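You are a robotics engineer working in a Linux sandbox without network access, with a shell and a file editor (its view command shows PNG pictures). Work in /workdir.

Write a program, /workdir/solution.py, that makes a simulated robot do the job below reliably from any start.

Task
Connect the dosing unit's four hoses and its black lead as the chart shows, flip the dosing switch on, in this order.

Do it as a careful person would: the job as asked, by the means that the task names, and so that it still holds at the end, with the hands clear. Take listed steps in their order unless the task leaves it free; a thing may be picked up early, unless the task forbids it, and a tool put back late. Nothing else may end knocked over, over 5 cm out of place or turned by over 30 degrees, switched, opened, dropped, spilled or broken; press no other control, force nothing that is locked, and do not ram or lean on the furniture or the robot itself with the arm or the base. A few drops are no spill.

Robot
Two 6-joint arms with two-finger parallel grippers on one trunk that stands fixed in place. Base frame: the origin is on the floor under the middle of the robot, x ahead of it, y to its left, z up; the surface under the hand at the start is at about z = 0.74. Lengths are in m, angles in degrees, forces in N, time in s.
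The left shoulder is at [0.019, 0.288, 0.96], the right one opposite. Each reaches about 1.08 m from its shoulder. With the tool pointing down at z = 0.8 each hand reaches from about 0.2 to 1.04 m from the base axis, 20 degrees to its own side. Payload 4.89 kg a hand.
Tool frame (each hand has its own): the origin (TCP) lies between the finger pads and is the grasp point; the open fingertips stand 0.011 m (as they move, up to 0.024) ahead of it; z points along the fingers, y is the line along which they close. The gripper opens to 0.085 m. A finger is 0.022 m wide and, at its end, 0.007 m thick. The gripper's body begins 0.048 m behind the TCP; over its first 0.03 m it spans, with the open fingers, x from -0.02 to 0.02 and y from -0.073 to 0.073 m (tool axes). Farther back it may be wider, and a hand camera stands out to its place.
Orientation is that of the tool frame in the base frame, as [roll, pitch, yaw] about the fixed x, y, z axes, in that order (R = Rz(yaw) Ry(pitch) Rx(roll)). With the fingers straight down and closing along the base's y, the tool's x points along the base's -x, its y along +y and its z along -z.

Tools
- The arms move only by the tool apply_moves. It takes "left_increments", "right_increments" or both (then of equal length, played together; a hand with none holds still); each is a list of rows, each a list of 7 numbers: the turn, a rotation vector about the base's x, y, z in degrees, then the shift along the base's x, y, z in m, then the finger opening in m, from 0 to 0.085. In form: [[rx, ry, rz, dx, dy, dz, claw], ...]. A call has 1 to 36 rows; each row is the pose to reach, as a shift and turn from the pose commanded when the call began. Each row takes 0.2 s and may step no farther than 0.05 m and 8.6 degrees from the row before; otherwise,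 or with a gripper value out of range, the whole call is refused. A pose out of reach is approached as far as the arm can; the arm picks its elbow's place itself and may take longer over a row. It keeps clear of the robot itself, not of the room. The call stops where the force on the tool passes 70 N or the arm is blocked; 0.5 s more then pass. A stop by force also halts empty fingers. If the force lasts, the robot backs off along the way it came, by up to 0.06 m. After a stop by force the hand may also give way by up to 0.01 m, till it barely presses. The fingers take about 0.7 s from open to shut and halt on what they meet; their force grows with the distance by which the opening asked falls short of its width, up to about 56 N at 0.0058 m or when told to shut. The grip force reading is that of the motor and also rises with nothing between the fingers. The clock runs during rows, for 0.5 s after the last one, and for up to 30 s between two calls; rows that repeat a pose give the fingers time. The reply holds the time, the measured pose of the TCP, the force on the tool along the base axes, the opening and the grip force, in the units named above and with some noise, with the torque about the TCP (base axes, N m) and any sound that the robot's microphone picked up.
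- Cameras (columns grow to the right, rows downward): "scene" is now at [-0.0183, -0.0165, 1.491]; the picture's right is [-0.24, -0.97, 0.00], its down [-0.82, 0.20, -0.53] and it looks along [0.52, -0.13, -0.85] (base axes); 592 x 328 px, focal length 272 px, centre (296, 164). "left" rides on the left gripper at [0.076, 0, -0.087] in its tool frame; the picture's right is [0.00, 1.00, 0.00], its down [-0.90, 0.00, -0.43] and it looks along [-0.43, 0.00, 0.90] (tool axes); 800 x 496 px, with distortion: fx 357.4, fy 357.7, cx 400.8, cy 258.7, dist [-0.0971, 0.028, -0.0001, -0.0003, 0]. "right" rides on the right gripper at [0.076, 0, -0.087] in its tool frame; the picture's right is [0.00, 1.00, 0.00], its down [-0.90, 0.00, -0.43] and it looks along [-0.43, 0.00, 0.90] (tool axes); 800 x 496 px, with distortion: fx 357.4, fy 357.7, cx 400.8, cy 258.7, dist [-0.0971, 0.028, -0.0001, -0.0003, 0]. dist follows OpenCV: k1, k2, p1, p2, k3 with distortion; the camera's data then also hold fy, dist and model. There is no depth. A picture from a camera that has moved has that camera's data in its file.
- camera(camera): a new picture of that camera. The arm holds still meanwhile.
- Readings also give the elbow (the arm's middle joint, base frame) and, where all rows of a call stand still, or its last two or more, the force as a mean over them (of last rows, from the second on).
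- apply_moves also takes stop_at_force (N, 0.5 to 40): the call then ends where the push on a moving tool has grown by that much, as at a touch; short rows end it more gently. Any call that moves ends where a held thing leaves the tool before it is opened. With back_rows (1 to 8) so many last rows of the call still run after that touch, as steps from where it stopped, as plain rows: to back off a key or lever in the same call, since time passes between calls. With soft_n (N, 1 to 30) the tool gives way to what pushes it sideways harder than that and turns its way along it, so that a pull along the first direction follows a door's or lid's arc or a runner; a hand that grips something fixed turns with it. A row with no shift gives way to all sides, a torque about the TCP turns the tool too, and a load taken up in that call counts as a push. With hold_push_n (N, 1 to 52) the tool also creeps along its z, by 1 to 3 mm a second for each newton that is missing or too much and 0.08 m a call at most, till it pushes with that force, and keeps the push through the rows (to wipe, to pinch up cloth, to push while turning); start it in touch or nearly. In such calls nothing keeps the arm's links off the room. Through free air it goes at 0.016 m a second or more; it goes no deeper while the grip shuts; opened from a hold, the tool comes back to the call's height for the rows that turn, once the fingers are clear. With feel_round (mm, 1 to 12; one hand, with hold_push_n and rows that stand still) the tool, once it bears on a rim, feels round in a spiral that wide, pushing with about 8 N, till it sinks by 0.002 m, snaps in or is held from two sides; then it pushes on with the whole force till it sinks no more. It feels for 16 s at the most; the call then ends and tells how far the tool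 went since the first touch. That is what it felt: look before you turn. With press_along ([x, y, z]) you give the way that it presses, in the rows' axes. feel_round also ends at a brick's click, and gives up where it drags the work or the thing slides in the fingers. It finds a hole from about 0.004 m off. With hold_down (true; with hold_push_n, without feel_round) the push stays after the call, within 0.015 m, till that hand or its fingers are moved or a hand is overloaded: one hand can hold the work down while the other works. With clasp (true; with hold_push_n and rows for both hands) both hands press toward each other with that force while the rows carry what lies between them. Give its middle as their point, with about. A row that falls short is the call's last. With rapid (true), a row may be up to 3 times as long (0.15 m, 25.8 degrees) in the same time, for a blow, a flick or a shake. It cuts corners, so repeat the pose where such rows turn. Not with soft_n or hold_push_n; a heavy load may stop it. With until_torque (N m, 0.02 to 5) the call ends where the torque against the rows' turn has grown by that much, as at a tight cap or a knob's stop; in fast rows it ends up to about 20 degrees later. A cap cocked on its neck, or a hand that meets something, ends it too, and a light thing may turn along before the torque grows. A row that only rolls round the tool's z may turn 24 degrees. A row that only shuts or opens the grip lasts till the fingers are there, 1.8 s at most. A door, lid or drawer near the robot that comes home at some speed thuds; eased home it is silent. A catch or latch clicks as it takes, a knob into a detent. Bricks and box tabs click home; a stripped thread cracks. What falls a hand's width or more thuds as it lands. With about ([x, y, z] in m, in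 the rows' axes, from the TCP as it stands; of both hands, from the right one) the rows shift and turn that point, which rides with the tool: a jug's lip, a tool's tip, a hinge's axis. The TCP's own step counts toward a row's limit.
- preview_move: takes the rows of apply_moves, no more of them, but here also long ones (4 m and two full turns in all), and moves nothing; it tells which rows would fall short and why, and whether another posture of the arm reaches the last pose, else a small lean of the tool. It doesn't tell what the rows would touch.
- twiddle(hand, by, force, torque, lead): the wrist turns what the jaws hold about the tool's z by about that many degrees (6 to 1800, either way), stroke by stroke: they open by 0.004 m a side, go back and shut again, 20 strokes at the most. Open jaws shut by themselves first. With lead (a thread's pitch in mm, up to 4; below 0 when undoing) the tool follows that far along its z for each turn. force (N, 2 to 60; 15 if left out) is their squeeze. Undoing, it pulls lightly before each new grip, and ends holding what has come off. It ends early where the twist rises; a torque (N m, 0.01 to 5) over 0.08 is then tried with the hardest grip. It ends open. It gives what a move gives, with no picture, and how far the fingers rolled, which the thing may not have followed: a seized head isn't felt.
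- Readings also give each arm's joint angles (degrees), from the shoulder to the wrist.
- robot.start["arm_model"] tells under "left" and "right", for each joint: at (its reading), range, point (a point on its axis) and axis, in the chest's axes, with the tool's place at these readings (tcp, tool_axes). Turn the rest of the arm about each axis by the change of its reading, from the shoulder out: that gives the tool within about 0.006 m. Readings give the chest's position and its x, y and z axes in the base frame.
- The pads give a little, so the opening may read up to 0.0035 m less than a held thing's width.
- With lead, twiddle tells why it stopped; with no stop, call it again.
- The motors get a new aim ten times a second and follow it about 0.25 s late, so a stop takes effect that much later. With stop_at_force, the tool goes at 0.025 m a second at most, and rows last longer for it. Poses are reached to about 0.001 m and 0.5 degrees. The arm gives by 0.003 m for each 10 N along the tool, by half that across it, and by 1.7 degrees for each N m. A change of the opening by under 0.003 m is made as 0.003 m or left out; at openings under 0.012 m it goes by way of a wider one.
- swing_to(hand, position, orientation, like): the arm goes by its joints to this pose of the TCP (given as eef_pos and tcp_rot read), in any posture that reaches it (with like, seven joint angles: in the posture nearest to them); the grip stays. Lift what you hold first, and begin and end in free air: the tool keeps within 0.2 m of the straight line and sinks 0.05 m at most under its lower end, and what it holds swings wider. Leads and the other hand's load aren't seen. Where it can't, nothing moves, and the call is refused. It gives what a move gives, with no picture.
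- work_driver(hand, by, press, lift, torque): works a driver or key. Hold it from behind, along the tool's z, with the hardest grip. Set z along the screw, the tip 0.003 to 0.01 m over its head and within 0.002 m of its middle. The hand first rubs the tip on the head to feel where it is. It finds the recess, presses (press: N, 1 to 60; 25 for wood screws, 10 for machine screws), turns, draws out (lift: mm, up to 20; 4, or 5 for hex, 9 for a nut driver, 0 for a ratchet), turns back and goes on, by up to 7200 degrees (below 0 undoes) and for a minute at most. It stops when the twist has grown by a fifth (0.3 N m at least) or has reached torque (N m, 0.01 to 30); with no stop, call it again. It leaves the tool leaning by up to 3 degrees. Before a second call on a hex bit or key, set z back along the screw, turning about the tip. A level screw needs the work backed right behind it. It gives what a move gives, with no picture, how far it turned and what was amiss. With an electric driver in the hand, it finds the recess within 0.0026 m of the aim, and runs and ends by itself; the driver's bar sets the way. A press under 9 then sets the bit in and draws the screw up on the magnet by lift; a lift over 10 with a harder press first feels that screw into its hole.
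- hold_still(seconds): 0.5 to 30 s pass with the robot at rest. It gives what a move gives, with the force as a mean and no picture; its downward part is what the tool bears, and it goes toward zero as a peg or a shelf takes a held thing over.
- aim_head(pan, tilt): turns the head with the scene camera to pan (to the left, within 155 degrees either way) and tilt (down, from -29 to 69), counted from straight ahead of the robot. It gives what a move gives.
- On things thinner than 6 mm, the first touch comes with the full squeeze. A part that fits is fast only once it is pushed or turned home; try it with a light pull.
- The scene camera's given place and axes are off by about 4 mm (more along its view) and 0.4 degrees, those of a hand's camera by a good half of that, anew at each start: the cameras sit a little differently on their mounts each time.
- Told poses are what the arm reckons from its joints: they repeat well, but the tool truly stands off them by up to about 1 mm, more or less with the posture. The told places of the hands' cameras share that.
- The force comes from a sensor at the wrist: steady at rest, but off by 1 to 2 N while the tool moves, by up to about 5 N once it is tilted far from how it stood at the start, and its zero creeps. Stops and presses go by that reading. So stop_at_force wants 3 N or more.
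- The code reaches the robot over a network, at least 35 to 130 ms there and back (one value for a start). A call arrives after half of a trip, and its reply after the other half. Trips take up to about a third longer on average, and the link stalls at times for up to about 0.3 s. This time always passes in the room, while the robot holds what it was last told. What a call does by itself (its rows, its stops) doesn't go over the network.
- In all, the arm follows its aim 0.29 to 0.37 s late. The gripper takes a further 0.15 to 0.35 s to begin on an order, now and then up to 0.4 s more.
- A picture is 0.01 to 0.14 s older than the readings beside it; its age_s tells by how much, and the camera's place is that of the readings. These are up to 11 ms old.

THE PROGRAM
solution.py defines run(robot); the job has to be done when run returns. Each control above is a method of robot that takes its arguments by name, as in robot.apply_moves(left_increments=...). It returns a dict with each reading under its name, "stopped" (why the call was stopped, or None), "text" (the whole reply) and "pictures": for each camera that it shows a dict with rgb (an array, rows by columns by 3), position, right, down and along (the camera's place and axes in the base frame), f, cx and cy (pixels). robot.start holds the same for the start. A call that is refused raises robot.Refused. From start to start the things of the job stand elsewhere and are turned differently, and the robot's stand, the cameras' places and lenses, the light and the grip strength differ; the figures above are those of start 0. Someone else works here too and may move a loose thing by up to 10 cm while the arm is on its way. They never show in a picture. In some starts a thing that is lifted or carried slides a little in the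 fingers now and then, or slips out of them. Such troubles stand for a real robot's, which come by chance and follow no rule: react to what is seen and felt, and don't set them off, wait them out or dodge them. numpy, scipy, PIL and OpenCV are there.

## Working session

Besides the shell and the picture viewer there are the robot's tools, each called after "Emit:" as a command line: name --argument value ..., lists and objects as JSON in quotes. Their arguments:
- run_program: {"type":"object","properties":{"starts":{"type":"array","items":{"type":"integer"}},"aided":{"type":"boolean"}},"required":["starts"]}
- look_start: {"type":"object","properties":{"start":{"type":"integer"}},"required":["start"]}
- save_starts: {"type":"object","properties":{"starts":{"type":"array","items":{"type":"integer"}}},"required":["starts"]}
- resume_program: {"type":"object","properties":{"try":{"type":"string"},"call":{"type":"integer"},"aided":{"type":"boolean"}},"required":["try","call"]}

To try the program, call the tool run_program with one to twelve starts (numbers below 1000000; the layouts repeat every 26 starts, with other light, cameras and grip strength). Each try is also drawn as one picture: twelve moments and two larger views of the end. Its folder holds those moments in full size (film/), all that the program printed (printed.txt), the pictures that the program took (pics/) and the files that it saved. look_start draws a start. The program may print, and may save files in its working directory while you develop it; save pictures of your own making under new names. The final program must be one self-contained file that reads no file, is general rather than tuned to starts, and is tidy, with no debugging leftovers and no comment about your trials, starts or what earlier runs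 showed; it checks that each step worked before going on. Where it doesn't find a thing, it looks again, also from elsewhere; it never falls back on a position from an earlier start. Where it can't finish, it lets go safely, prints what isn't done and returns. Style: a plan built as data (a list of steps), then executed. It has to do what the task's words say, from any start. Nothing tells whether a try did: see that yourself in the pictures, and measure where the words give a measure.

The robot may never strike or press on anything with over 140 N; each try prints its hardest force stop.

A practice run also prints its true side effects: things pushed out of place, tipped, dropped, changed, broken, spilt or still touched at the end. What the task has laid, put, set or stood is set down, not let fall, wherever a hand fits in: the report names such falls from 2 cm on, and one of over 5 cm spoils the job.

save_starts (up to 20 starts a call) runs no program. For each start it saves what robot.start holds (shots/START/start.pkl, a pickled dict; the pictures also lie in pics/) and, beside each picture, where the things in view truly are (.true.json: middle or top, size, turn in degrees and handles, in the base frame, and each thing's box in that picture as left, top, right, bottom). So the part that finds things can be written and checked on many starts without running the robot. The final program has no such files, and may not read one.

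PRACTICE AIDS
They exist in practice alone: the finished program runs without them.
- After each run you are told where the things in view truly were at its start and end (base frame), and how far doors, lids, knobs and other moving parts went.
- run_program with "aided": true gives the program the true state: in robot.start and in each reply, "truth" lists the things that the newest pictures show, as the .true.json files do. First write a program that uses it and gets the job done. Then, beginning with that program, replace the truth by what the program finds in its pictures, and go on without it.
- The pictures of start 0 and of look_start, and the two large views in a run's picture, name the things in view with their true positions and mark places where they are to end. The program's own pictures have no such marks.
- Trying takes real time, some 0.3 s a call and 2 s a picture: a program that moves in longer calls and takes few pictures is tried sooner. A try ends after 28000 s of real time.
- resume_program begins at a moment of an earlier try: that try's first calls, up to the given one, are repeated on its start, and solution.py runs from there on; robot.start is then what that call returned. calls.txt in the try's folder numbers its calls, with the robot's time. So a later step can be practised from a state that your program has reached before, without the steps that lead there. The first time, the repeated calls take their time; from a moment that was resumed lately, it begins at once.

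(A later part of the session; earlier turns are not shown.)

```bash
cd /workdir && cat src/c_motion.py && cat src/z_dev.py && cat exp6.py && cat lib.py
```

```text
# ---------------------------------------------------------------- the arms

@dataclass(eq=False)
class Pose:
    """A tool pose. The fingers point down, tilted toward the yaw, and close across it."""
    position: np.ndarray
    yaw: float = 0.0
    tilt: float = 0.0
    roll: float = 0.0

    @property
    def turn(self):
        return (Rotation.from_euler('ZYX', [self.yaw, -self.tilt, self.roll], degrees=True)
                * Rotation.from_euler('y', 180, degrees=True))

    @property
    def angles(self):
        return np.array([self.yaw, self.tilt, self.roll])

    def to_base(self, points):
        return self.position + points @ self.turn.as_matrix().T

    def to_tool(self, points):
        return (points - self.position) @ self.turn.as_matrix()

    def shifted(self, shift):
        return Pose(self.position + shift, *self.angles)

    def raised_to(self, z):
        return Pose(at_height(self.position, z), *self.angles)

    def toward(self, other, part):
        return Pose(self.position + part * (other.position - self.position),
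                    *(self.angles + part * (other.angles - self.angles)))


def holding(point, yaw, tilt=TILT, roll=0.0, seat=SEAT):
    """The tool pose, turned so, that has its seat (a place in tool axes) at this point."""
    pose = Pose(np.zeros(3), yaw, tilt, roll)
    return pose.shifted(point - pose.to_base(seat))


def touching(point, yaw, tilt):
    """The tool pose at which the fingertips stand just clear of the table at this point."""
    height = TABLE + 0.001 + FINGER_WIDTH / 2 * np.sin(np.radians(abs(tilt)))
    return holding(at_height(point, height), yaw, tilt, seat=FINGER_TIP)


REST = {hand: Pose(np.array([0.40, SIDE[hand] * 0.50, TABLE + 0.29])) for hand in HANDS}


class Arms:
    """Both arms, moved by absolute poses, with their latest readings."""

    def __init__(self, robot):
        self.robot = robot
        self.state = robot.start
        self.opening = {hand: min(self.width(hand), WIDE_OPEN) for hand in HANDS}
        self.camera_shift = {hand: np.zeros(3) for hand in HANDS}
        self.base = {hand: np.array(robot.start['arm_model'][hand]['point'][0]) for hand in HANDS}
        self.heard = []

    def pose(self, hand):
        turn = (Rotation.from_euler('xyz', self.state[hand + '_tcp_rot'], degrees=True)
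                * Rotation.from_euler('y', 180, degrees=True))
        yaw, pitch, roll = turn.as_euler('ZYX', degrees=True)
        return Pose(np.array(self.state[hand + '_eef_pos'], float), yaw, -pitch, roll)

    def width(self, hand):
        return self.state[hand + '_grip_width']

    def force(self, hand):
        return np.array(self.state.get(hand + '_mean force', self.state[hand + '_force']), float)

    def wrist(self, hand, pose):
        """Where the wrist stands at this pose, seen from above and from the arm's base."""
        return (pose.to_base(-0.242 * Z) - self.base[hand])[:2]

    def skirt(self, hand, pose):
        """The pose, moved ahead as far as is needed to keep the wrist off the arm's own base."""
        ahead, aside = self.wrist(hand, pose)
        if abs(aside) >= NEAREST_WRIST:
            return pose
        return pose.shifted(max(np.sqrt(NEAREST_WRIST ** 2 - aside ** 2) - ahead, 0) * X)

    def reaches(self, hand, pose):
        return (NEAREST_WRIST < np.linalg.norm(self.wrist(hand, pose)) < FARTHEST_WRIST
                and pose.position[0] > NEAREST_TO_TRUNK)

    def holds(self, hand):
        return self.opening[hand] == 0 and self.width(hand) > TUBE_RADIUS

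    def look(self, hand):
        picture = self.robot.camera(camera=hand)['pictures'][hand]
        return View(picture, self.pose(hand).turn.apply(self.camera_shift[hand]))

    def play(self, rows, **options):
        """One call of apply_moves; rows holds each moving hand's turns and shifts."""
        increments = {hand + '_increments': [[*map(float, row), self.opening[hand]] for row in steps]
                      for hand, steps in rows.items()}
        self.state = self.robot.apply_moves(**increments, **options)
        self.heard += [line for line in self.state['text'].splitlines() if line.startswith('heard:')]
        return not self.state['stopped']

    def rows_to(self, hand, poses):
        start = self.pose(hand)
        back = start.turn.inv()
        return [[*(pose.turn * back).as_rotvec(degrees=True), *(pose.position - start.position)]
                for pose in poses]

    def follow(self, paths, pace=0.04, **options):
        """Move each hand through its poses, leg by leg together. Tells whether nothing stopped it."""
        tracks = {hand: [self.pose(hand)] for hand in paths}
        for leg in range(max(map(len, paths.values()))):
            legs = {hand: (tracks[hand][-1], path[min(leg, len(path) - 1)]) for hand, path in paths.items()}
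            count = int(max(max(np.linalg.norm(goal.position - start.position) / pace,
                                np.linalg.norm(goal.angles - start.angles) / 7)
                            for start, goal in legs.values())) + 1
            for hand, (start, goal) in legs.items():
                tracks[hand] += [self.skirt(hand, start.toward(goal, (k + 1) / count)) for k in range(count)]
        tracks = {hand: track[1:] + track[-1:] for hand, track in tracks.items()}
        while any(tracks.values()):
            count = min(next((k for k, pose in enumerate(track[:36])
                              if np.linalg.norm(pose.angles - self.pose(hand).angles) > 120), 36)
                        for hand, track in tracks.items())
            if not self.play({hand: self.rows_to(hand, track[:count]) for hand, track in tracks.items()},
                             **options):
                return False
            tracks = {hand: track[count:] for hand, track in tracks.items()}
        return True

    def move(self, paths, pace=0.04):
        """Like follow, through what should be free air: not to arrive is a trouble."""
        free = self.follow(paths, pace)
        for hand, path in paths.items():
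            miss = self.pose(hand).position - self.skirt(hand, path[-1]).position
            if not free or np.linalg.norm(miss) > 0.008:
                raise Trouble(f'the {hand} hand did not get where it was sent')

    def travel(self, goals):
        """Take empty hands to their goals, over everything that stands on the table."""
        paths = {}
        for hand, goal in goals.items():
            start = self.pose(hand)
            paths[hand] = [start.raised_to(max(start.position[2], TRAVEL_HEIGHT)),
                           goal.raised_to(max(goal.position[2], TRAVEL_HEIGHT)), goal]
        self.move(paths)

    def grip(self, hands, opening):
        self.opening.update(dict.fromkeys(hands, opening))
        self.play({hand: [[0] * 6] for hand in hands})

    def lower(self, goals):
        """Bring open fingers down round what they are to take, gently for the last bit."""
        self.move({hand: [goal.shifted(0.022 * Z)] for hand, goal in goals.items()}, 0.02)
        self.follow({hand: [goal] for hand, goal in goals.items()}, 0.005, stop_at_force=6)
        for hand, goal in goals.items():
            log('down', hand, self.pose(hand).position - goal.position)
            if np.linalg.norm(self.pose(hand).position - goal.position) > 0.003:
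                raise Trouble(f'something is in the way of the {hand} fingers')

    def close(self, hands, width):
        self.grip(hands, 0.0)
        for hand in hands:
            if abs(self.width(hand) - width) > 0.0028:
                self.grip(hands, AJAR)
                raise Trouble(f'the {hand} fingers have not got what they were to take')

    def set_down(self, goals):
        self.follow({hand: [goal] for hand, goal in goals.items()}, 0.005, stop_at_force=6)
        self.grip(goals, AJAR)


import time as _time
np.set_printoptions(precision=4, suppress=True, linewidth=250)
_LOG = []
def log(*a):
    with open('log.txt', 'a') as f:
        f.write(' '.join(str(x) for x in a) + '\n')
_N = [0]
def draw(table, hoses):
    im = np.zeros(table.grid.shape[:2] + (3,), np.uint8)
    for k, v in enumerate(table.views):
        part = cv2.remap(v.rgb, v.project(table.grid).astype(np.float32), None, cv2.INTER_LINEAR)
        im[(table.source == k) & v.sees(table.grid)] = part[(table.source == k) & v.sees(table.grid)]
    im = np.ascontiguousarray(im[:, :, ::-1])
    px = lambda P: np.int32((np.atleast_2d(P) - table.origin)[:, 1::-1] / table.STEP)
    for k, h in enumerate(hoses):
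        col = [(0, 255, 0), (255, 0, 255), (0, 255, 255), (255, 255, 0), (0, 140, 255)][k % 5]
        cv2.polylines(im, [px(h.path)], False, col, 1)
        for e in filter(None,h.ends.values()):
            a, b = px(np.array([e.centre, e.centre + 0.035 * e.axis]))
            cv2.arrowedLine(im, tuple(map(int, a)), tuple(map(int, b)), col, 1)
            cv2.putText(im, '%.2f' % e.clarity, (int(a[0]) - 10, int(a[1]) - 9), 0, 0.35, col, 1)
    _N[0] += 1
    cv2.imwrite('map%02d.png' % _N[0], im)
    log('map', _N[0], [(h.colour, [(np.round(e.centre[:2], 3).tolist(), round(yaw_of(e.axis))) for e in filter(None,h.ends.values())]) for h in hoses])
_init = View.__init__
def _vinit(self, picture, shift=0.0):
    _init(self, picture, shift); self.rgb = np.asarray(picture['rgb'])
View.__init__ = _vinit
class Spy:
    def __init__(s, robot):
        s.robot = robot; s.start = robot.start; s.Refused = robot.Refused; s.n = 0; s.t0 = _time.time()
    def __getattr__(s, name):
        def call(**kw):
            s.n += 1
            r = getattr(s.robot, name)(**kw)
            if name == 'camera':
                log('#%d camera %s' % (s.n, kw['camera'])); return r
            hands = [h for h in HANDS if h + '_increments' in kw] or HANDS
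            extra = [l for l in r['text'].split('\n') if l.startswith(('heard', 'stop'))]
            log('#%d t%.1f rt%.0f' % (s.n, r['clock'], _time.time() - s.t0), *['%s %s %s F%s w%s' % (h[0], r[h + '_eef_pos'], r[h + '_tcp_rot'], r[h + '_force'], r[h + '_grip_width']) for h in hands], *[e[:110] for e in extra])
            return r
        return call
WIRING=[('red','injector WASH','detergent OUT'),('blue','injector RINSE','rinse aid OUT'),('blue','rinse aid IN','rinse aid pack OUT'),('red','detergent IN','detergent pack OUT'),('black','injector PROBE','unit PROBE')]
def run(robot):
    robot=Spy(robot)
    a=Arms(robot); b=Bench(a); s=Sorter(a,b); f=Fitter(a,b)
    b.find_row()
    n=0
    for colour,r,l in WIRING:
        while True:
            try:
                ok=f.connect(s.lay_out(colour),{'right':r,'left':l}); log('CONNECTED',colour,ok); break
            except Trouble as t:
                log('TROUBLE',t, a.state['text'][-400:]); print('trouble at',robot.n,t); n+=1
                if n>4 or any(a.holds(h) for h in HANDS): return
    a.travel(REST); robot.camera(camera='scene')
    print('done',robot.n,a.state['clock'],round(_time.time()-robot.t0),round(_time.process_time()))
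import glob,json,os,sys,time
import numpy as np, cv2
np.set_printoptions(precision=4,suppress=True,linewidth=200)
exec(''.join(open(f).read() for f in sorted(glob.glob('/workdir/src/[a-y]_*.py'))))
from geo import load
from mont import mont
def V(f):
    p=load(f); v=View(p); v.bgr=p['rgb'][:,:,::-1].copy(); return v
def draw_end(im,v,e,col=(0,255,0),k=1):
    a,b,c=v.project(np.array([e.centre-COLLAR_END*e.axis,e.centre+TIP[e.colour]*e.axis,e.centre]))*k+(k-1)/2
    cv2.line(im,tuple(np.int32(a*16)),tuple(np.int32(b*16)),col,1,cv2.LINE_AA,4); cv2.circle(im,tuple(np.int32(b*16)),32,col,-1,cv2.LINE_AA,4)
    cv2.putText(im,'%.2f'%e.clarity,(int(c[0])-12,int(c[1])-10),0,0.4,(0,255,255),1)
def draw_hose(im,v,h,col):
    cv2.polylines(im,[np.int32(v.project(h.path))],False,col,1,cv2.LINE_AA)
    for e in h.ends: draw_end(im,v,e,col)
```

```bash
cd /workdir && cat src/d_job.py
```

```text
# ---------------------------------------------------------------- the bench

class Bench:
    """Where the boxes stand and where the loose hoses lie, as last seen."""

    LOOK_HEIGHT = TABLE + 0.29

    def __init__(self, arms):
        self.arms = arms
        self.row = None
        self.mouths = {}
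        self.loose = dict(HOSE_COUNT)
        self.table, self.hoses = None, []
        self.surveys = 0

    def spot(self, left, out, z=LYING):
        """The point so far to the left of the switch and so far out from the boxes' fronts."""
        return at_height(self.row + left * Y - out * X, z)

    def front(self, points):
        """The x of the box front that stands ahead of each point; far away where there is none."""
        left = points[..., 1] - self.row[1]
        front = np.where((left > FIXED_SPAN[0]) & (left < FIXED_SPAN[1]), self.row[0], 9.0)
        for mouth in (self.mouths[name] for name in PACKS):
            front = np.where(abs(points[..., 1] - mouth[1]) < PACK_WIDTH / 2 + 0.008,
                             np.minimum(front, mouth[0]), front)
        return front

    def on_table(self, points):
        return ((points[..., 0] < self.front(points) - 0.008) & (points[..., 1] > self.row[1] - 0.285)
                & (points[..., 0] > self.row[0] - TABLE_DEPTH - 0.015))

    def has_room(self, hand, pose):
        """Whether the hand can stand at this pose without touching a box."""
        corners = pose.to_base(np.array([[x, y, -0.05] for x in (-0.025, 0.025) for y in (-0.07, 0.07)]))
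        return self.arms.reaches(hand, pose) and (corners[:, 0] < self.front(corners) - 0.005).all()

    def find_row(self):
        """Find the row of boxes by its sockets; the fingers show how the cameras sit."""
        arms = self.arms
        arms.grip(HANDS, WIDE_OPEN)
        sightings = {hand: [(arms.look(hand), arms.pose(hand))] for hand in HANDS}
        for ahead, aside in ((0.40, -0.05), (0.45, 0.15), (0.45, -0.25)):
            arms.travel({hand: Pose(np.array([ahead, aside + SIDE[hand] * 0.17, self.LOOK_HEIGHT]), 0, 22)
                         for hand in HANDS})
            views = {hand: arms.look(hand) for hand in HANDS}
            for hand, view in views.items():
                shift = camera_shift(sightings[hand] + [(view, arms.pose(hand))])
                view.eye += arms.pose(hand).turn.apply(shift - arms.camera_shift[hand])
                arms.camera_shift[hand] = shift
            row = find_row(list(views.values()))
            if row is not None:
                break
            arms.camera_shift = {hand: np.zeros(3) for hand in HANDS}
        else:
            raise Trouble('the dosing unit is not to be seen')
        self.row = np.median([
            fit_socket(views['left' if left > 0 else 'right'], colour, row + left * Y, 0.01)[0] - left * Y
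            for name, (colour, left) in SOCKETS.items() if name not in PACKS], axis=0)
        self.mouths = {name: self.row + left * Y for name, (_, left) in SOCKETS.items()}
        for name in PACKS:
            mouth, clarity = fit_socket(views['left'], SOCKETS[name][0], self.mouths[name], 0.04)
            log('pack', name, mouth - self.mouths[name], clarity)
            if clarity > 0.3:
                self.mouths[name] = mouth
        log('row', self.row, arms.camera_shift)

    def survey(self):
        """Look the whole table over for the loose hoses, from other places if one is missing."""
        for _ in range(3):
            self.surveys += 1
            aside = 0.05 * np.sin(2.4 * self.surveys)
            places = [self.spot(0.03 + aside, 0.074), self.spot(0.48 + aside, 0.06),
                      np.array([self.row[0] + 0.01, 0.93 + aside, 0])]
            if self.arms.pose('left').position[1] > places[1][1]:
                places.reverse()
            views = []
            for place in places:
                self.arms.travel({'right': REST['right'], 'left': Pose(at_height(place, self.LOOK_HEIGHT), 0, -12)})
                views.append(self.arms.look('left'))
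            self.table = TableMap(views, self.row, self.on_table)
            self.hoses = self.table.hoses(self.loose, self.is_plugged)
            draw(self.table, self.hoses)
            if sum(all(hose.ends.values()) for hose in self.hoses) == sum(self.loose.values()):
                break

    def is_plugged(self, end):
        return self.front(end.centre) - end.centre[0] < 0.035 and abs(yaw_of(end.axis)) < 35

    def is_covered(self, hose):
        return any(self.table.lies_under(hose, other) for other in self.hoses)

    def obstacles(self, hose):
        """Discs (x, y, radius) on all else that lies on the table."""
        return np.concatenate([self.table.strays(self.hoses)]
                              + [other.outline for other in self.hoses if other is not hose])


# ---------------------------------------------------------------- sorting the hoses

@dataclass(eq=False)
class Pinch:
    """A way to take a hose for dragging it: by an end's body, or by the tube so far behind that."""
    hose: Hose
    point: np.ndarray
    axis: np.ndarray
    behind: float
    tilt: float = 0.0
    cost: float = 0.0

    @property
    def radius(self):
        return TUBE_RADIUS if self.behind else BODY_RADIUS

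    @property
    def pose(self):
        return touching(self.point, (yaw_of(self.axis) + 20) % 180 - 20, self.tilt)


class Sorter:
    """The left hand's work: it drags the hoses apart to the left and fetches them back singly."""

    LANES = 0.235 - 0.066 * np.arange(5)       # how far out from the line of the boxes' fronts
    PARK_FROM, PARK_TO = 0.60, 1.16            # y
    SLACK = 0.004                              # between a finger and what it is to take
    RAKE_COST, COVER_COST = 0.6, 1.0

    def __init__(self, arms, bench):
        self.arms, self.bench = arms, bench
        self.tried = []

    def in_the_way(self):
        return [hose for hose in self.bench.hoses if hose.path[:, 1].min() < self.PARK_FROM]

    def stale(self, point):
        """The cost of trying again where the fingers have been before."""
        return 0.25 * sum(np.linalg.norm((point - other)[:2]) < 0.012 for other in self.tried)

    def pinches(self, hose, side):
        """The ways to take a hose at or near its end on that side, each with its cost."""
        end, path = hose.ends[side], hose.path[::-SIDE[side]]
        places = [(end.centre, end.axis, 0.0)] if end else []
        places += [(path[k], unit(path[k - 2] - path[k + 2]), COLLAR_END + k * np.linalg.norm(path[1] - path[0]))
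                   for k in range(3, min(22, len(path) - 2), 2)]
        obstacles = self.bench.obstacles(hose)
        for point, axis, behind in places:
            ways = [Pinch(hose, point, axis, behind, tilt) for tilt in (0, 12, TILT)[:2 if behind else 3]]
            pinch = next((way for way in ways if self.bench.has_room('left', way.pose)), None)
            if pinch:
                offsets = obstacles[:, :2] - point[:2]
                gaps = np.hypot(np.maximum(abs(offsets @ axis[:2]) - FINGER_WIDTH / 2, 0),
                                np.maximum(abs(offsets @ np.cross(Z, axis)[:2]) - pinch.radius, 0))
                squeeze = max(self.SLACK + 0.012 - np.min(gaps - obstacles[:, 2], initial=1), 0)
                pinch.cost = 2.5 * behind + 3000 * squeeze ** 2 + self.stale(point)
                yield pinch

    def take(self, pinch):
        """Take the hose. Gives the seat: the place of the pinched point in tool axes."""
        arms, colour = self.arms, pinch.hose.colour
        self.tried.append(pinch.point)
        arms.opening['left'] = AJAR
        arms.travel({'left': pinch.pose.shifted(0.06 * Z)})
        view = arms.look('left')
        before = pinch.point
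        if pinch.behind:
            pinch.point, pinch.axis, clarity = fit_tube(view, colour, pinch.point, pinch.axis)
        else:
            end = search_end(view, colour, pinch.point, yaw_of(pinch.axis) + np.arange(-24, 25, 6), 0.015)
            pinch.point, pinch.axis, clarity = end.centre, end.axis, end.clarity
        log('pinch', colour, 'behind %.3f tilt %d cost %.2f' % (pinch.behind, pinch.tilt, pinch.cost), pinch.point, pinch.point - before, 'clarity %.2f' % clarity)
        if clarity < 0.35:
            raise Trouble(f'a {colour} hose is no longer where it lay')
        arms.opening['left'] = 2 * (pinch.radius + self.SLACK)
        arms.lower({'left': pinch.pose})
        arms.close(['left'], 2 * pinch.radius)
        return arms.pose('left').to_tool(pinch.point)

    def drag(self, pinch, route, yaw):
        """Take a hose, draw it along the route of places for its leading end, and lay it down."""
        arms = self.arms
        seat = self.take(pinch)
        way = np.sign(route[-1][1] - pinch.point[1])
        route = [point - way * pinch.behind * Y for point in route]
        start = arms.pose('left')
        path = [start.shifted(0.03 * Z)]
        for point in route:
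            if way * (point[1] - pinch.point[1]) > 0.02:
                lean = np.clip(260 * (0.365 - point[0]), 0, 28) * (0.15 < point[1] < 0.8)
                path.append(holding(point, 90, 0, lean, seat))
        goal = holding(at_height(route[-1], pinch.point[2] + 0.0005), yaw, start.tilt, 0, seat)
        arms.move({'left': path + [goal.shifted(0.012 * Z)]}, 0.03)
        arms.set_down({'left': goal})

    def rake(self, hose):
        """Draw a hose that lies too near the boxes out with the shut fingertips."""
        arms, bench = self.arms, self.bench
        discs = np.concatenate([hose.outline, bench.obstacles(hose)])
        places = []
        for k, point in enumerate(hose.path[::-1][:40]):
            front = min(bench.front(point + np.outer([-0.07, -0.03, 0.03, 0.07], Y)))
            gap = front - np.max((discs[:, 0] + discs[:, 2])[abs(discs[:, 1] - point[1]) < 0.012])
            tip = at_height([min(front - 0.0125, front - gap + 0.02), point[1]], TABLE)
            places.append((30 * min(gap, 0.028) - 0.006 * abs(k - 2) - self.stale(tip), tip))
        tip = max(places, key=lambda place: place[0])[1]
        self.tried.append(tip)
        log('rake', hose.colour, tip, max(p[0] for p in places))
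        arms.opening['left'] = 0.0
        start = touching(tip, 0, 28)
        arms.travel({'left': start.shifted(0.03 * Z)})
        arms.follow({'left': [start]}, 0.005, stop_at_force=5)
        reached = (arms.pose('left').position - start.position)[2] * Z
        log('raked down', reached)
        arms.move({'left': [touching(tip - out * X, 0, tilt).shifted(reached * (out < 0.02) + 0.001 * Z)
                            for out, tilt in ((0.012, 28), (0.03, 25), (0.07, 12), (0.115, 0))]}, 0.015)

    def lane(self, hose):
        """The x of a free lane for this hose, so that the hoses keep their order and do not cross."""
        waiting = sorted(self.in_the_way(), key=lambda other: other.path[:, 0].mean())
        free = list(self.bench.row[0] - self.LANES)
        for parked in self.bench.hoses:
            if parked not in waiting:
                free.remove(min(free, key=lambda x: abs(x - parked.path[:, 0].mean())))
        return free[waiting.index(hose) + min(len(free) - len(waiting), 2)]

    def park_one(self):
        """Drag the hose that is easiest to get at out of the way, or rake one free."""
        bench = self.bench
        options = []
        for hose in self.in_the_way():
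            cover = self.COVER_COST * bench.is_covered(hose)
            options += [(cover + pinch.cost, hose, pinch) for pinch in self.pinches(hose, 'left')]
            if bench.front(hose.path[-8]) - hose.path[-8][0] < 0.11:
                options.append((cover + self.RAKE_COST - hose.path[-1][1] / 10, hose, None))
            log('option', hose.colour, hose.path[-1], 'cover', cover, sorted(round(o[0], 2) for o in options if o[1] is hose)[:4])
        if not options:
            raise Trouble('a hose lies where the hand cannot take it')
        _, hose, pinch = min(options, key=lambda option: option[0])
        if pinch is None:
            return self.rake(hose)
        lane, height = self.lane(hose), LYING + 0.03
        gate = np.clip(pinch.point[0], bench.row[0] - self.LANES[0], self.innermost())
        corner = bench.spot(0.53, 0)[1]
        route = [(gate, y) for y in (pinch.point[1] + pinch.behind + 0.06, corner) if y <= corner]
        route += [(lane, y) for y in (max(corner + 0.13, 0.56), 0.78, self.PARK_TO)]
        self.drag(pinch, [at_height(point, height) for point in route], 90)

    def innermost(self):
        """The x up to which the hand can pass along the boxes."""
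        return min(mouth[0] for mouth in self.bench.mouths.values()) - 0.085

    def fetch(self, colour):
        """Draw a parked hose of this colour back to where both hands can take it."""
        bench = self.bench
        options = [(self.COVER_COST * bench.is_covered(hose) + pinch.cost, pinch)
                   for hose in bench.hoses if hose.colour == colour for pinch in self.pinches(hose, 'right')]
        if not options:
            raise Trouble(f'no {colour} hose is to be seen within reach')
        pinch = min(options, key=lambda option: option[0])[1]
        gate, height = bench.row[0] - min(self.innermost(), 0.44), LYING + 0.06
        self.drag(pinch, [at_height([pinch.point[0], self.PARK_FROM + 0.02], height - 0.02),
                          bench.spot(0.52, gate, height), bench.spot(0.29, gate, height),
                          bench.spot(BAY[0] + 0.03, BAY[1] - 0.01, height), bench.spot(*BAY, LYING + 0.02)], 95)

    def ready(self, colour):
        """The one hose that is not parked, if it has this colour and both hands can take it."""
        waiting = self.in_the_way()
        if len(waiting) == 1 and waiting[0].colour == colour and all(
                end and abs(yaw_of(end.axis) - SIDE[hand] * 80) < 35 and self.stale(end.centre) < 0.7
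                and self.bench.has_room(hand, holding(end.centre, yaw_of(end.axis)))
                for hand, end in waiting[0].ends.items()):
            return waiting[0]
        return None

    def lay_out(self, colour):
        """Bring it about that a hose of this colour lies ready and alone before the boxes."""
        for _ in range(16):
            self.bench.survey()
            hose = self.ready(colour)
            if hose:
                self.tried += [end.centre for end in hose.ends.values()]
                return hose
            if self.in_the_way():
                self.park_one()
            else:
                self.fetch(colour)
        raise Trouble('the hoses do not come apart')


# ---------------------------------------------------------------- plugging in

class Fitter:
    """The work of both hands: they take a hose by its ends and push these into two sockets."""

    CARRY_HEIGHT = SOCKET_HEIGHT + 0.08
    STAND_OFF = 0.006
    RISES = (0.0, 0.0035, -0.0035, 0.007, -0.007)
    ENTRY_PUSH, GRIP_PUSH, SHOULDER_PUSH = 17.0, 36.0, 58.0
    STIFFNESS = np.array([2700.0, 6700.0, 4000.0])      # of the arm behind a held end (N/m)

    def __init__(self, arms, bench):
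        self.arms, self.bench = arms, bench
        self.colour = None
        self.zero = {}

    def take(self, hose):
        arms = self.arms
        self.colour = hose.colour
        arms.opening.update(dict.fromkeys(HANDS, AJAR))
        arms.travel({'left': holding(at_height(hose.ends['left'].centre, TRAVEL_HEIGHT), 45)})
        arms.travel({hand: holding(end.centre + 0.06 * Z, yaw_of(end.axis)) for hand, end in hose.ends.items()})
        goals = {}
        for hand, end in hose.ends.items():
            seen = search_end(arms.look(hand), end.colour, end.centre,
                              yaw_of(end.axis) + np.arange(-24, 25, 6), 0.015)
            log('take', hand, end.colour, seen.centre, seen.centre - end.centre, yaw_of(seen.axis), seen.clarity)
            if seen.clarity < 0.35:
                raise Trouble(f'an end of the {end.colour} hose is no longer where it lay')
            goals[hand] = holding(seen.centre, yaw_of(seen.axis))
        arms.lower(goals)
        arms.close(HANDS, 2 * BODY_RADIUS)

    def bend(self, start, goal):
        """Both hands' paths while the hose is bent from straight to a U and its middle is carried."""
        paths = {hand: [] for hand in HANDS}
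        for part in (0.33, 0.67, 1.0):
            half = 0.225 * np.sinc(part / 2)
            middle = at_height(start + part * (goal - start), self.CARRY_HEIGHT)
            for hand in HANDS:
                paths[hand].append(holding(middle + SIDE[hand] * half * Y, SIDE[hand] * 90 * (1 - part)))
        return paths

    def carry(self, sockets):
        """Bring the held ends before their sockets and look where these are."""
        arms, bench = self.arms, self.bench
        bodies = {hand: arms.pose(hand).to_base(SEAT) for hand in HANDS}
        goal = np.mean([bench.mouths[name] for name in sockets.values()], axis=0)
        goal[0] = min(bench.mouths[name][0] for name in sockets.values()) - TIP[self.colour] - 0.022
        bend = self.bend(np.mean(list(bodies.values()), axis=0), goal)
        arms.move({hand: [holding(at_height(bodies[hand] - 0.012 * SIDE[hand] * Y, self.CARRY_HEIGHT),
                                  arms.pose(hand).yaw)] + bend[hand] for hand in HANDS}, 0.03)
        mouths = {}
        for hand, name in sockets.items():
            view, pose = arms.look(hand), arms.pose(hand)
            mouths[hand], clarity = fit_socket(view, self.colour, bench.mouths[name], 0.014)
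            log('socket', hand, name, mouths[hand] - bench.mouths[name], clarity)
            guess = End(self.colour, pose.to_base(SEAT), pose.turn.apply(NOSE))
            end = fit_end(view, guess, 0.002, 1)
            log('held', hand, (end.centre - guess.centre) * 1000, np.degrees(end.axis - guess.axis), end.clarity)
            if clarity < 0.25:
                raise Trouble(f'{name} is not to be seen')
        arms.move({hand: [self.before(mouth).shifted(np.array([-0.012, 0, 0.02])),
                          self.before(mouth).shifted(-0.004 * X)] for hand, mouth in mouths.items()}, 0.015)
        return mouths

    def before(self, mouth):
        return holding(mouth - (TIP[self.colour] + self.STAND_OFF) * X, 0)

    def load(self, hand):
        return self.arms.force(hand) - self.zero[hand]

    def nudge(self, hand, ahead, twist=0.0):
        """One small step: so far ahead, giving way sideways, the end kept straight and so twisted."""
        pose = self.arms.pose(hand)
        straight = Rotation.from_euler('x', -SIDE[hand] * twist, degrees=True) * holding(np.zeros(3), 0).turn
        turn = 0.75 * (straight * pose.turn.inv()).as_rotvec()
        turn = Rotation.from_rotvec(turn * min(1, np.radians(8) / (np.linalg.norm(turn) + 1e-9)))
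        lever = -pose.turn.apply(SEAT + TIP[self.colour] * NOSE)
        shift = ahead * X + [0, 0.6, 0.6] * self.load(hand) / self.STIFFNESS + turn.apply(lever) - lever
        self.arms.play({hand: [[*turn.as_rotvec(degrees=True), *shift]]})
        if not self.arms.holds(hand):
            raise Trouble(f'the {hand} hand has lost its end of the hose')

    def push(self, hand, limit, twists=()):
        """Push ahead up to this force, twisting once it gets hard, until the end snaps in.

        Gives how far the end has gone since it first touched.
        """
        arms = self.arms
        twists, twist, touch = list(twists), 0.0, None
        arms.heard.clear()
        trace = []
        for _ in range(60):
            push, place = -self.load(hand)[0], arms.pose(hand).to_base(SEAT)[0]
            trace.append('%.1f:%.0f' % (1000 * (place + TIP[self.colour] - self.bench.row[0]), push) + ('(%d)' % twist if twist else ''))
            if touch is None and push > 2.5:
                touch = place
            if self.snapped() or push > limit - 3 and not twists:
                break
            if twists and push > (self.ENTRY_PUSH if twist < 25 else 0.7 * limit):
                twist = twists.pop(0)
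            self.nudge(hand, min(0.003, (limit - push) / self.STIFFNESS[0]), twist)
        log('push', hand, self.colour, ' '.join(trace), arms.heard, arms.pose(hand).to_base(SEAT))
        self.twist = twist
        return place - (place if touch is None else touch)

    def snapped(self):
        return any('snap' in sound or 'click' in sound for sound in self.arms.heard)

    def ease(self, hand):
        """Take the push off, leaving the end where it is."""
        for _ in range(4):
            if self.load(hand)[0] < -3:
                self.nudge(hand, self.load(hand)[0] / 3500, self.twist)

    def enter(self, hand, mouth):
        """Get the nose into the socket, trying higher and lower if it meets the rim."""
        arms = self.arms
        for rise in self.RISES:
            arms.move({hand: [self.before(mouth + rise * Z)]}, 0.01)
            arms.play({hand: [[0] * 6] * 2})
            self.zero[hand] = arms.force(hand)
            depth = self.push(hand, self.ENTRY_PUSH)
            if self.snapped() or depth > 0.0028:
                return self.snapped()
            self.ease(hand)
            arms.move({hand: [arms.pose(hand).shifted(-0.006 * X)]}, 0.01)
        raise Trouble(f'the {hand} end does not find its socket')

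    def press_home(self, hand):
        """Push an entered end until it snaps; if the grip is too weak for that, by its shoulder."""
        arms = self.arms
        twists = [5, 10, 15, 20, 25, 20, 15, 10, 5, 0]
        self.push(hand, self.GRIP_PUSH, twists)
        for _ in range(3):
            if self.snapped():
                break
            self.ease(hand)
            body = arms.pose(hand).to_base(SEAT)
            arms.grip([hand], AJAR)
            end = fit_end(arms.look(hand), End(self.colour, body, X), 0.004, 1)
            log('regrip', end.centre - body, end.clarity)
            arms.move({hand: [holding(at_height([end.centre[0] - 0.028, body[1]], body[2] - 0.003), 0)]}, 0.01)
            arms.grip([hand], 0.0)
            self.push(hand, self.SHOULDER_PUSH, twists)
        return self.snapped()

    def let_go(self, hand):
        self.ease(hand)
        self.arms.grip([hand], AJAR)

    def connect(self, hose, sockets):
        """Both noses go in first, so that a failure can still be undone with a light pull."""
        arms = self.arms
        self.take(hose)
        mouths = self.carry(sockets)
        home = {'right': self.enter('right', mouths['right'])}
        self.ease('right')
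        home['left'] = self.enter('left', mouths['left'])
        for hand in HANDS:
            home[hand] = home[hand] or self.press_home(hand)
            self.let_go(hand)
        self.bench.loose[hose.colour] -= 1
        arms.move({hand: [arms.pose(hand).shifted(arms.pose(hand).turn.apply(-0.06 * Z))] for hand in HANDS}, 0.02)
        return all(home.values())
```

```bash
cd /workdir && ls runs | tail -8; ls runs/024_start7 runs/024_start7/pics | head -80; grep -E "pinch|TROUBLE|camera" runs/024_start7/log.txt | cut -c1-200 | tail -40
```

```text
018_start7
019_start7
020_start7
021_start7
022_start7
023_start7
024_start15
024_start7
runs/024_start7:
calls.txt
film
film.png
log.txt
map01.png
map02.png
map03.png
map04.png
map05.png
map06.png
map07.png
map08.png
map09.png
map10.png
map11.png
map12.png
map13.png
map14.png
map15.png
map16.png
map17.png
map18.png
map19.png
map20.png
map21.png
map22.png
map23.png
pics
printed.txt
solution.py

runs/024_start7/pics:
000_left.json
000_left.png
000_right.json
000_right.png
000_scene.json
000_scene.png
002_left.json
002_left.png
003_right.json
003_right.png
005_left.json
005_left.png
006_right.json
006_right.png
009_left.json
009_left.png
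011_left.json
011_left.png
014_left.json
014_left.png
017_left.json
017_left.png
028_left.json
028_left.png
030_left.json
030_left.png
033_left.json
033_left.png
036_left.json
036_left.png
047_left.json
047_left.png
050_left.json
050_left.png
052_left.json
052_left.png
055_left.json
055_left.png
057_left.json
057_left.png
060_left.json
060_left.png
062_left.json
062_left.png
065_left.json
065_left.png
067_left.json
#128 camera left
#130 camera left
pinch black behind 0.042 tilt 0 cost 0.10 [0.3032 0.0864 0.7435] [ 0.0027 -0.0006  0.    ] clarity 0.66
TROUBLE the left fingers have not got what they were to take 0.28, 0.45, 0.31]
#136 camera left
#138 camera left
#140 camera left
#142 camera left
#144 camera left
#146 camera left
#148 camera left
#150 camera left
#152 camera left
#154 camera left
pinch black behind 0.053 tilt 0 cost 0.13 [0.3011 0.0737 0.7435] [-0.  0.  0.] clarity 0.63
TROUBLE the left fingers have not got what they were to take .78, 0.86, -0.27]
#160 camera left
#162 camera left
#164 camera left
#166 camera left
#168 camera left
#170 camera left
#172 camera left
#174 camera left
#176 camera left
#178 camera left
pinch black behind 0.077 tilt 0 cost 0.19 [0.2953 0.0511 0.7435] [ 0.0014 -0.0003  0.    ] clarity 0.75
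TROUBLE the left fingers have not got what they were to take 0.7, 0.63, 0.2]
#184 camera left
#186 camera left
#188 camera left
#190 camera left
#192 camera left
#194 camera left
#196 camera left
#198 camera left
#200 camera left
#202 camera left
pinch black behind 0.090 tilt 0 cost 0.22 [0.2928 0.0385 0.7435] [ 0.0014 -0.0003  0.    ] clarity 0.76
TROUBLE the left fingers have not got what they were to take .09, 0.71, 0.3]
```

View /workdir/start0/pics/000_scene.png

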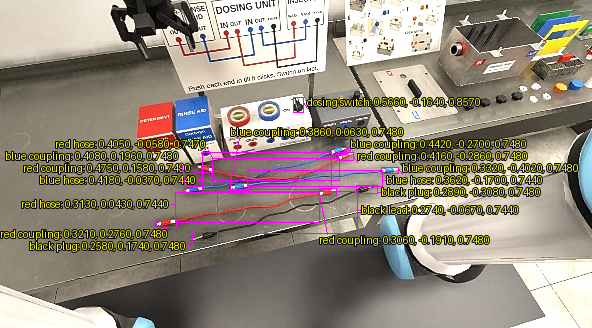

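```bash
cd /workdir && grep -nE -B1 "^pinch" runs/024_start7/log.txt | cut -c1-160; echo; grep -nE -B1 "^pinch" runs/024_start15/log.txt | cut -c1-160; grep -E "^#.* w0.0(0|1)" runs/024_start*/log.txt | grep -oE "w0\.[0-9]+" | sort | uniq -c
```

```text
23-#14 camera left
24:pinch red behind 0.000 tilt 0 cost 0.00 [0.4122 0.2604 0.7485] [0.0066 0.0025 0.    ] clarity 0.92
--
45-#29 camera left
46:pinch red behind 0.000 tilt 12 cost 0.00 [0.2742 0.255  0.7485] [0.0066 0.0006 0.    ] clarity 0.86
--
80-#56 camera left
81:pinch blue behind 0.000 tilt 12 cost 0.00 [0.3165 0.2801 0.7485] [0.0069 0.0004 0.    ] clarity 0.84
--
114-#83 camera left
115:pinch blue behind 0.000 tilt 0 cost 0.00 [0.362  0.1756 0.7485] [0.0065 0.0014 0.    ] clarity 0.89
--
147-#110 camera left
148:pinch black behind 0.000 tilt 0 cost 0.00 [0.2978 0.1405 0.7485] [-0.0048  0.0161  0.    ] clarity 0.16
--
182-#130 camera left
183:pinch black behind 0.042 tilt 0 cost 0.10 [0.3032 0.0864 0.7435] [ 0.0027 -0.0006  0.    ] clarity 0.66
--
222-#154 camera left
223:pinch black behind 0.053 tilt 0 cost 0.13 [0.3011 0.0737 0.7435] [-0.  0.  0.] clarity 0.63
--
262-#178 camera left
263:pinch black behind 0.077 tilt 0 cost 0.19 [0.2953 0.0511 0.7435] [ 0.0014 -0.0003  0.    ] clarity 0.75
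--
302-#202 camera left
303:pinch black behind 0.090 tilt 0 cost 0.22 [0.2928 0.0385 0.7435] [ 0.0014 -0.0003  0.    ] clarity 0.76

30-#20 camera left
31:pinch blue behind 0.000 tilt 0 cost 0.00 [0.3647 0.274  0.7485] [ 0.0003 -0.005   0.    ] clarity 0.89
--
52-#35 camera left
53:pinch red behind 0.000 tilt 0 cost 0.00 [0.3997 0.1137 0.7485] [-0.0008 -0.0031  0.    ] clarity 0.91
--
73-#50 camera left
74:pinch black behind 0.000 tilt 0 cost 0.00 [0.2607 0.0883 0.7485] [-0.0008 -0.0084  0.    ] clarity 0.20
--
96-#58 camera left
97:pinch black behind 0.041 tilt 0 cost 0.10 [0.263  0.0552 0.7435] [ 0.0009 -0.      0.    ] clarity 0.53
--
124-#70 camera left
125:pinch black behind 0.054 tilt 0 cost 0.13 [0.2669 0.0414 0.7435] [-0.0001 -0.      0.    ] clarity 0.86
--
152-#82 camera left
153:pinch black behind 0.077 tilt 0 cost 0.19 [0.2603 0.0192 0.7435] [-0.0055 -0.0001  0.    ] clarity 0.40
--
175-#92 camera left
176:pinch black behind 0.090 tilt 0 cost 0.22 [0.2634 0.0044 0.7435] [-0.0008  0.      0.    ] clarity -0.16
      1 w0.0025
      1 w0.0028
      2 w0.0032
      1 w0.0036
      1 w0.004
      2 w0.0144
      7 w0.0147
      4 w0.0148
      4 w0.0152
     16 w0.0167
      8 w0.0168
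      3 w0.0851
```

```bash
cd /workdir && python3 mont.py v/a.png 2 1 runs/024_start7/pics/110_left.png runs/024_start15/pics/050_left.png runs/024_start7/pics/083_left.png runs/024_start15/pics/092_left.png; cat mont.py; cat t5.py; cat geo.py
```

```text
import cv2,sys,numpy as np
def mont(ims,cols,out,scale=1):
    ims=[cv2.imread(i) if isinstance(i,str) else i for i in ims]
    h=max(i.shape[0] for i in ims); w=max(i.shape[1] for i in ims)
    rows=(len(ims)+cols-1)//cols
    M=np.zeros((rows*h,cols*w,3),np.uint8)
    for k,i in enumerate(ims):
        M[k//cols*h:k//cols*h+i.shape[0],k%cols*w:k%cols*w+i.shape[1]]=i
    if scale!=1: M=cv2.resize(M,None,fx=scale,fy=scale,interpolation=cv2.INTER_CUBIC if scale>1 else cv2.INTER_AREA)
    cv2.imwrite(out,M)
if __name__=='__main__':
    mont(sys.argv[4:],int(sys.argv[2]),sys.argv[1],float(sys.argv[3]))
from lib import *
R='runs/015_start7/pics/'
ims=[]
for f,col,c,yaw,sh in [('185_right','blue',(0.282,0.007),-92.6,(0.0004,0.0009,0.0016)),('107_right','red',(0.281,0.009),-94,(0.0004,0.0009,0.0016)),('094_left','red',(0.538,0.627),-98,(0.0018,-0.0004,0.0013)),('108_left','red',(0.393,0.4535),70,(0.0018,-0.0004,0.0013))]:
    v=V(R+f+'.png')
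    # tool axes from camera axes
    r,d,a=v.axes
    ty=r; tx=-0.90*d-0.43*a; tz=-0.43*d+0.90*a
    v.eye=v.eye+np.array(sh)@np.array([tx,ty,tz])
    e=search_end(v,col,np.array([*c,LYING]),yaw+np.arange(-24,25,6),0.015)
    print(f,e.centre,yaw_of(e.axis),e.clarity)
    for s in np.arange(-0.008,0.0101,0.002):
        print('  ',round(s*1000),np.round([end_score(v,col,(e.centre+s*e.axis)[None],e.axis[None],m)[0] for m in (0.003,0.0006)],2),end='')
    print()
    k=4; im=cv2.resize(v.bgr,None,fx=k,fy=k,interpolation=cv2.INTER_CUBIC)
    p=v.project(e.centre)*k
    sight=unit(v.eye-e.centre); across=unit(np.cross(e.axis,sight)); facing=np.cross(across,e.axis)
    for layer,sign,(s,behind,ahead,angle,sw,lw) in EDGES[col]:
        rad=behind if e.axis@sight<0 else ahead
        P=e.centre+s[:,None]*e.axis+(rad*np.sin(np.radians(angle)))[:,None]*across+(rad*np.cos(np.radians(angle)))[:,None]*facing
        for q in v.project(P)*k+1.5: cv2.circle(im,tuple(np.int32(q)),2,(0,255,0) if sign else (0,255,255),-1)
    x,y=np.int32(p); ims.append(im[y-350:y+200,x-150:x+150])
cv2.imwrite('v/a.png',np.hstack(ims))
import numpy as np, cv2, json, pickle
def load(png):
    j=json.load(open(png[:-4]+'.json')); j={k:(np.array(v) if isinstance(v,list) else v) for k,v in j.items()}
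    j['rgb']=cv2.imread(png)[:,:,::-1].copy(); return j
def K(p): return np.array([[p['f'],0,p['cx']],[0,p.get('fy',p['f']),p['cy']],[0,0,1]])
def ray(p,uv):
    n=cv2.undistortPointsIter(np.array(uv,float).reshape(-1,1,2),K(p),np.array(p.get('dist',np.zeros(5)),float),None,None,(3,30,1e-9)).reshape(-1,2)
    d=n[:,:1]*p['right']+n[:,1:]*p['down']+p['along']; return d/np.linalg.norm(d,axis=1,keepdims=True)
def hit(p,uv,ax,val):
    d=ray(p,uv); t=(val-p['position'][ax])/d[:,ax]; return p['position']+d*t[:,None]
def proj(p,X):
    X=np.array(X,float).reshape(-1,3)-p['position']; c=np.stack([X@p['right'],X@p['down'],X@p['along']],1)
    return cv2.projectPoints(c,np.zeros(3),np.zeros(3),K(p),np.array(p.get('dist',np.zeros(5)),float))[0].reshape(-1,2)
def tri(obs):
    A=np.zeros((3,3));b=np.zeros(3)
    for p,uv in obs:
        d=ray(p,uv)[0];M=np.eye(3)-np.outer(d,d);A+=M;b+=M@p['position']
    X=np.linalg.solve(A,b); return X,[np.round(proj(p,X)[0]-uv,1) for p,uv in obs]
def rect(p,o,u,v,w,h,res):
    a,b=np.meshgrid(np.arange(w)*res,np.arange(h)*res)
    X=np.array(o)+a[...,None]*np.array(u)+b[...,None]*np.array(v)
    uv=proj(p,X).reshape(h,w,2).astype(np.float32)
    return cv2.remap(p['rgb'],uv[...,0],uv[...,1],cv2.INTER_CUBIC)[ WARN:0@0.008] global loadsave.cpp:275 findDecoder imread_('runs/024_start7/pics/110_left.png'): can't open/read file: check file path/integrity
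[ WARN:0@0.008] global loadsave.cpp:275 findDecoder imread_('runs/024_start15/pics/050_left.png'): can't open/read file: check file path/integrity
[ WARN:0@0.023] global loadsave.cpp:275 findDecoder imread_('runs/024_start15/pics/092_left.png'): can't open/read file: check file path/integrity
Traceback (most recent call last):
  File "/workdir/mont.py", line 12, in <module>
    mont(sys.argv[4:],int(sys.argv[2]),sys.argv[1],float(sys.argv[3]))
    ~~~~^^^^^^^^^^^^^^^^^^^^^^^^^^^^^^^^^^^^^^^^^^^^^^^^^^^^^^^^^^^^^^
  File "/workdir/mont.py", line 4, in mont
    h=max(i.shape[0] for i in ims); w=max(i.shape[1] for i in ims)
  File "/workdir/mont.py", line 4, in <genexpr>
    h=max(i.shape[0] for i in ims); w=max(i.shape[1] for i in ims)
          ^^^^^^^
AttributeError: 'NoneType' object has no attribute 'shape'
```

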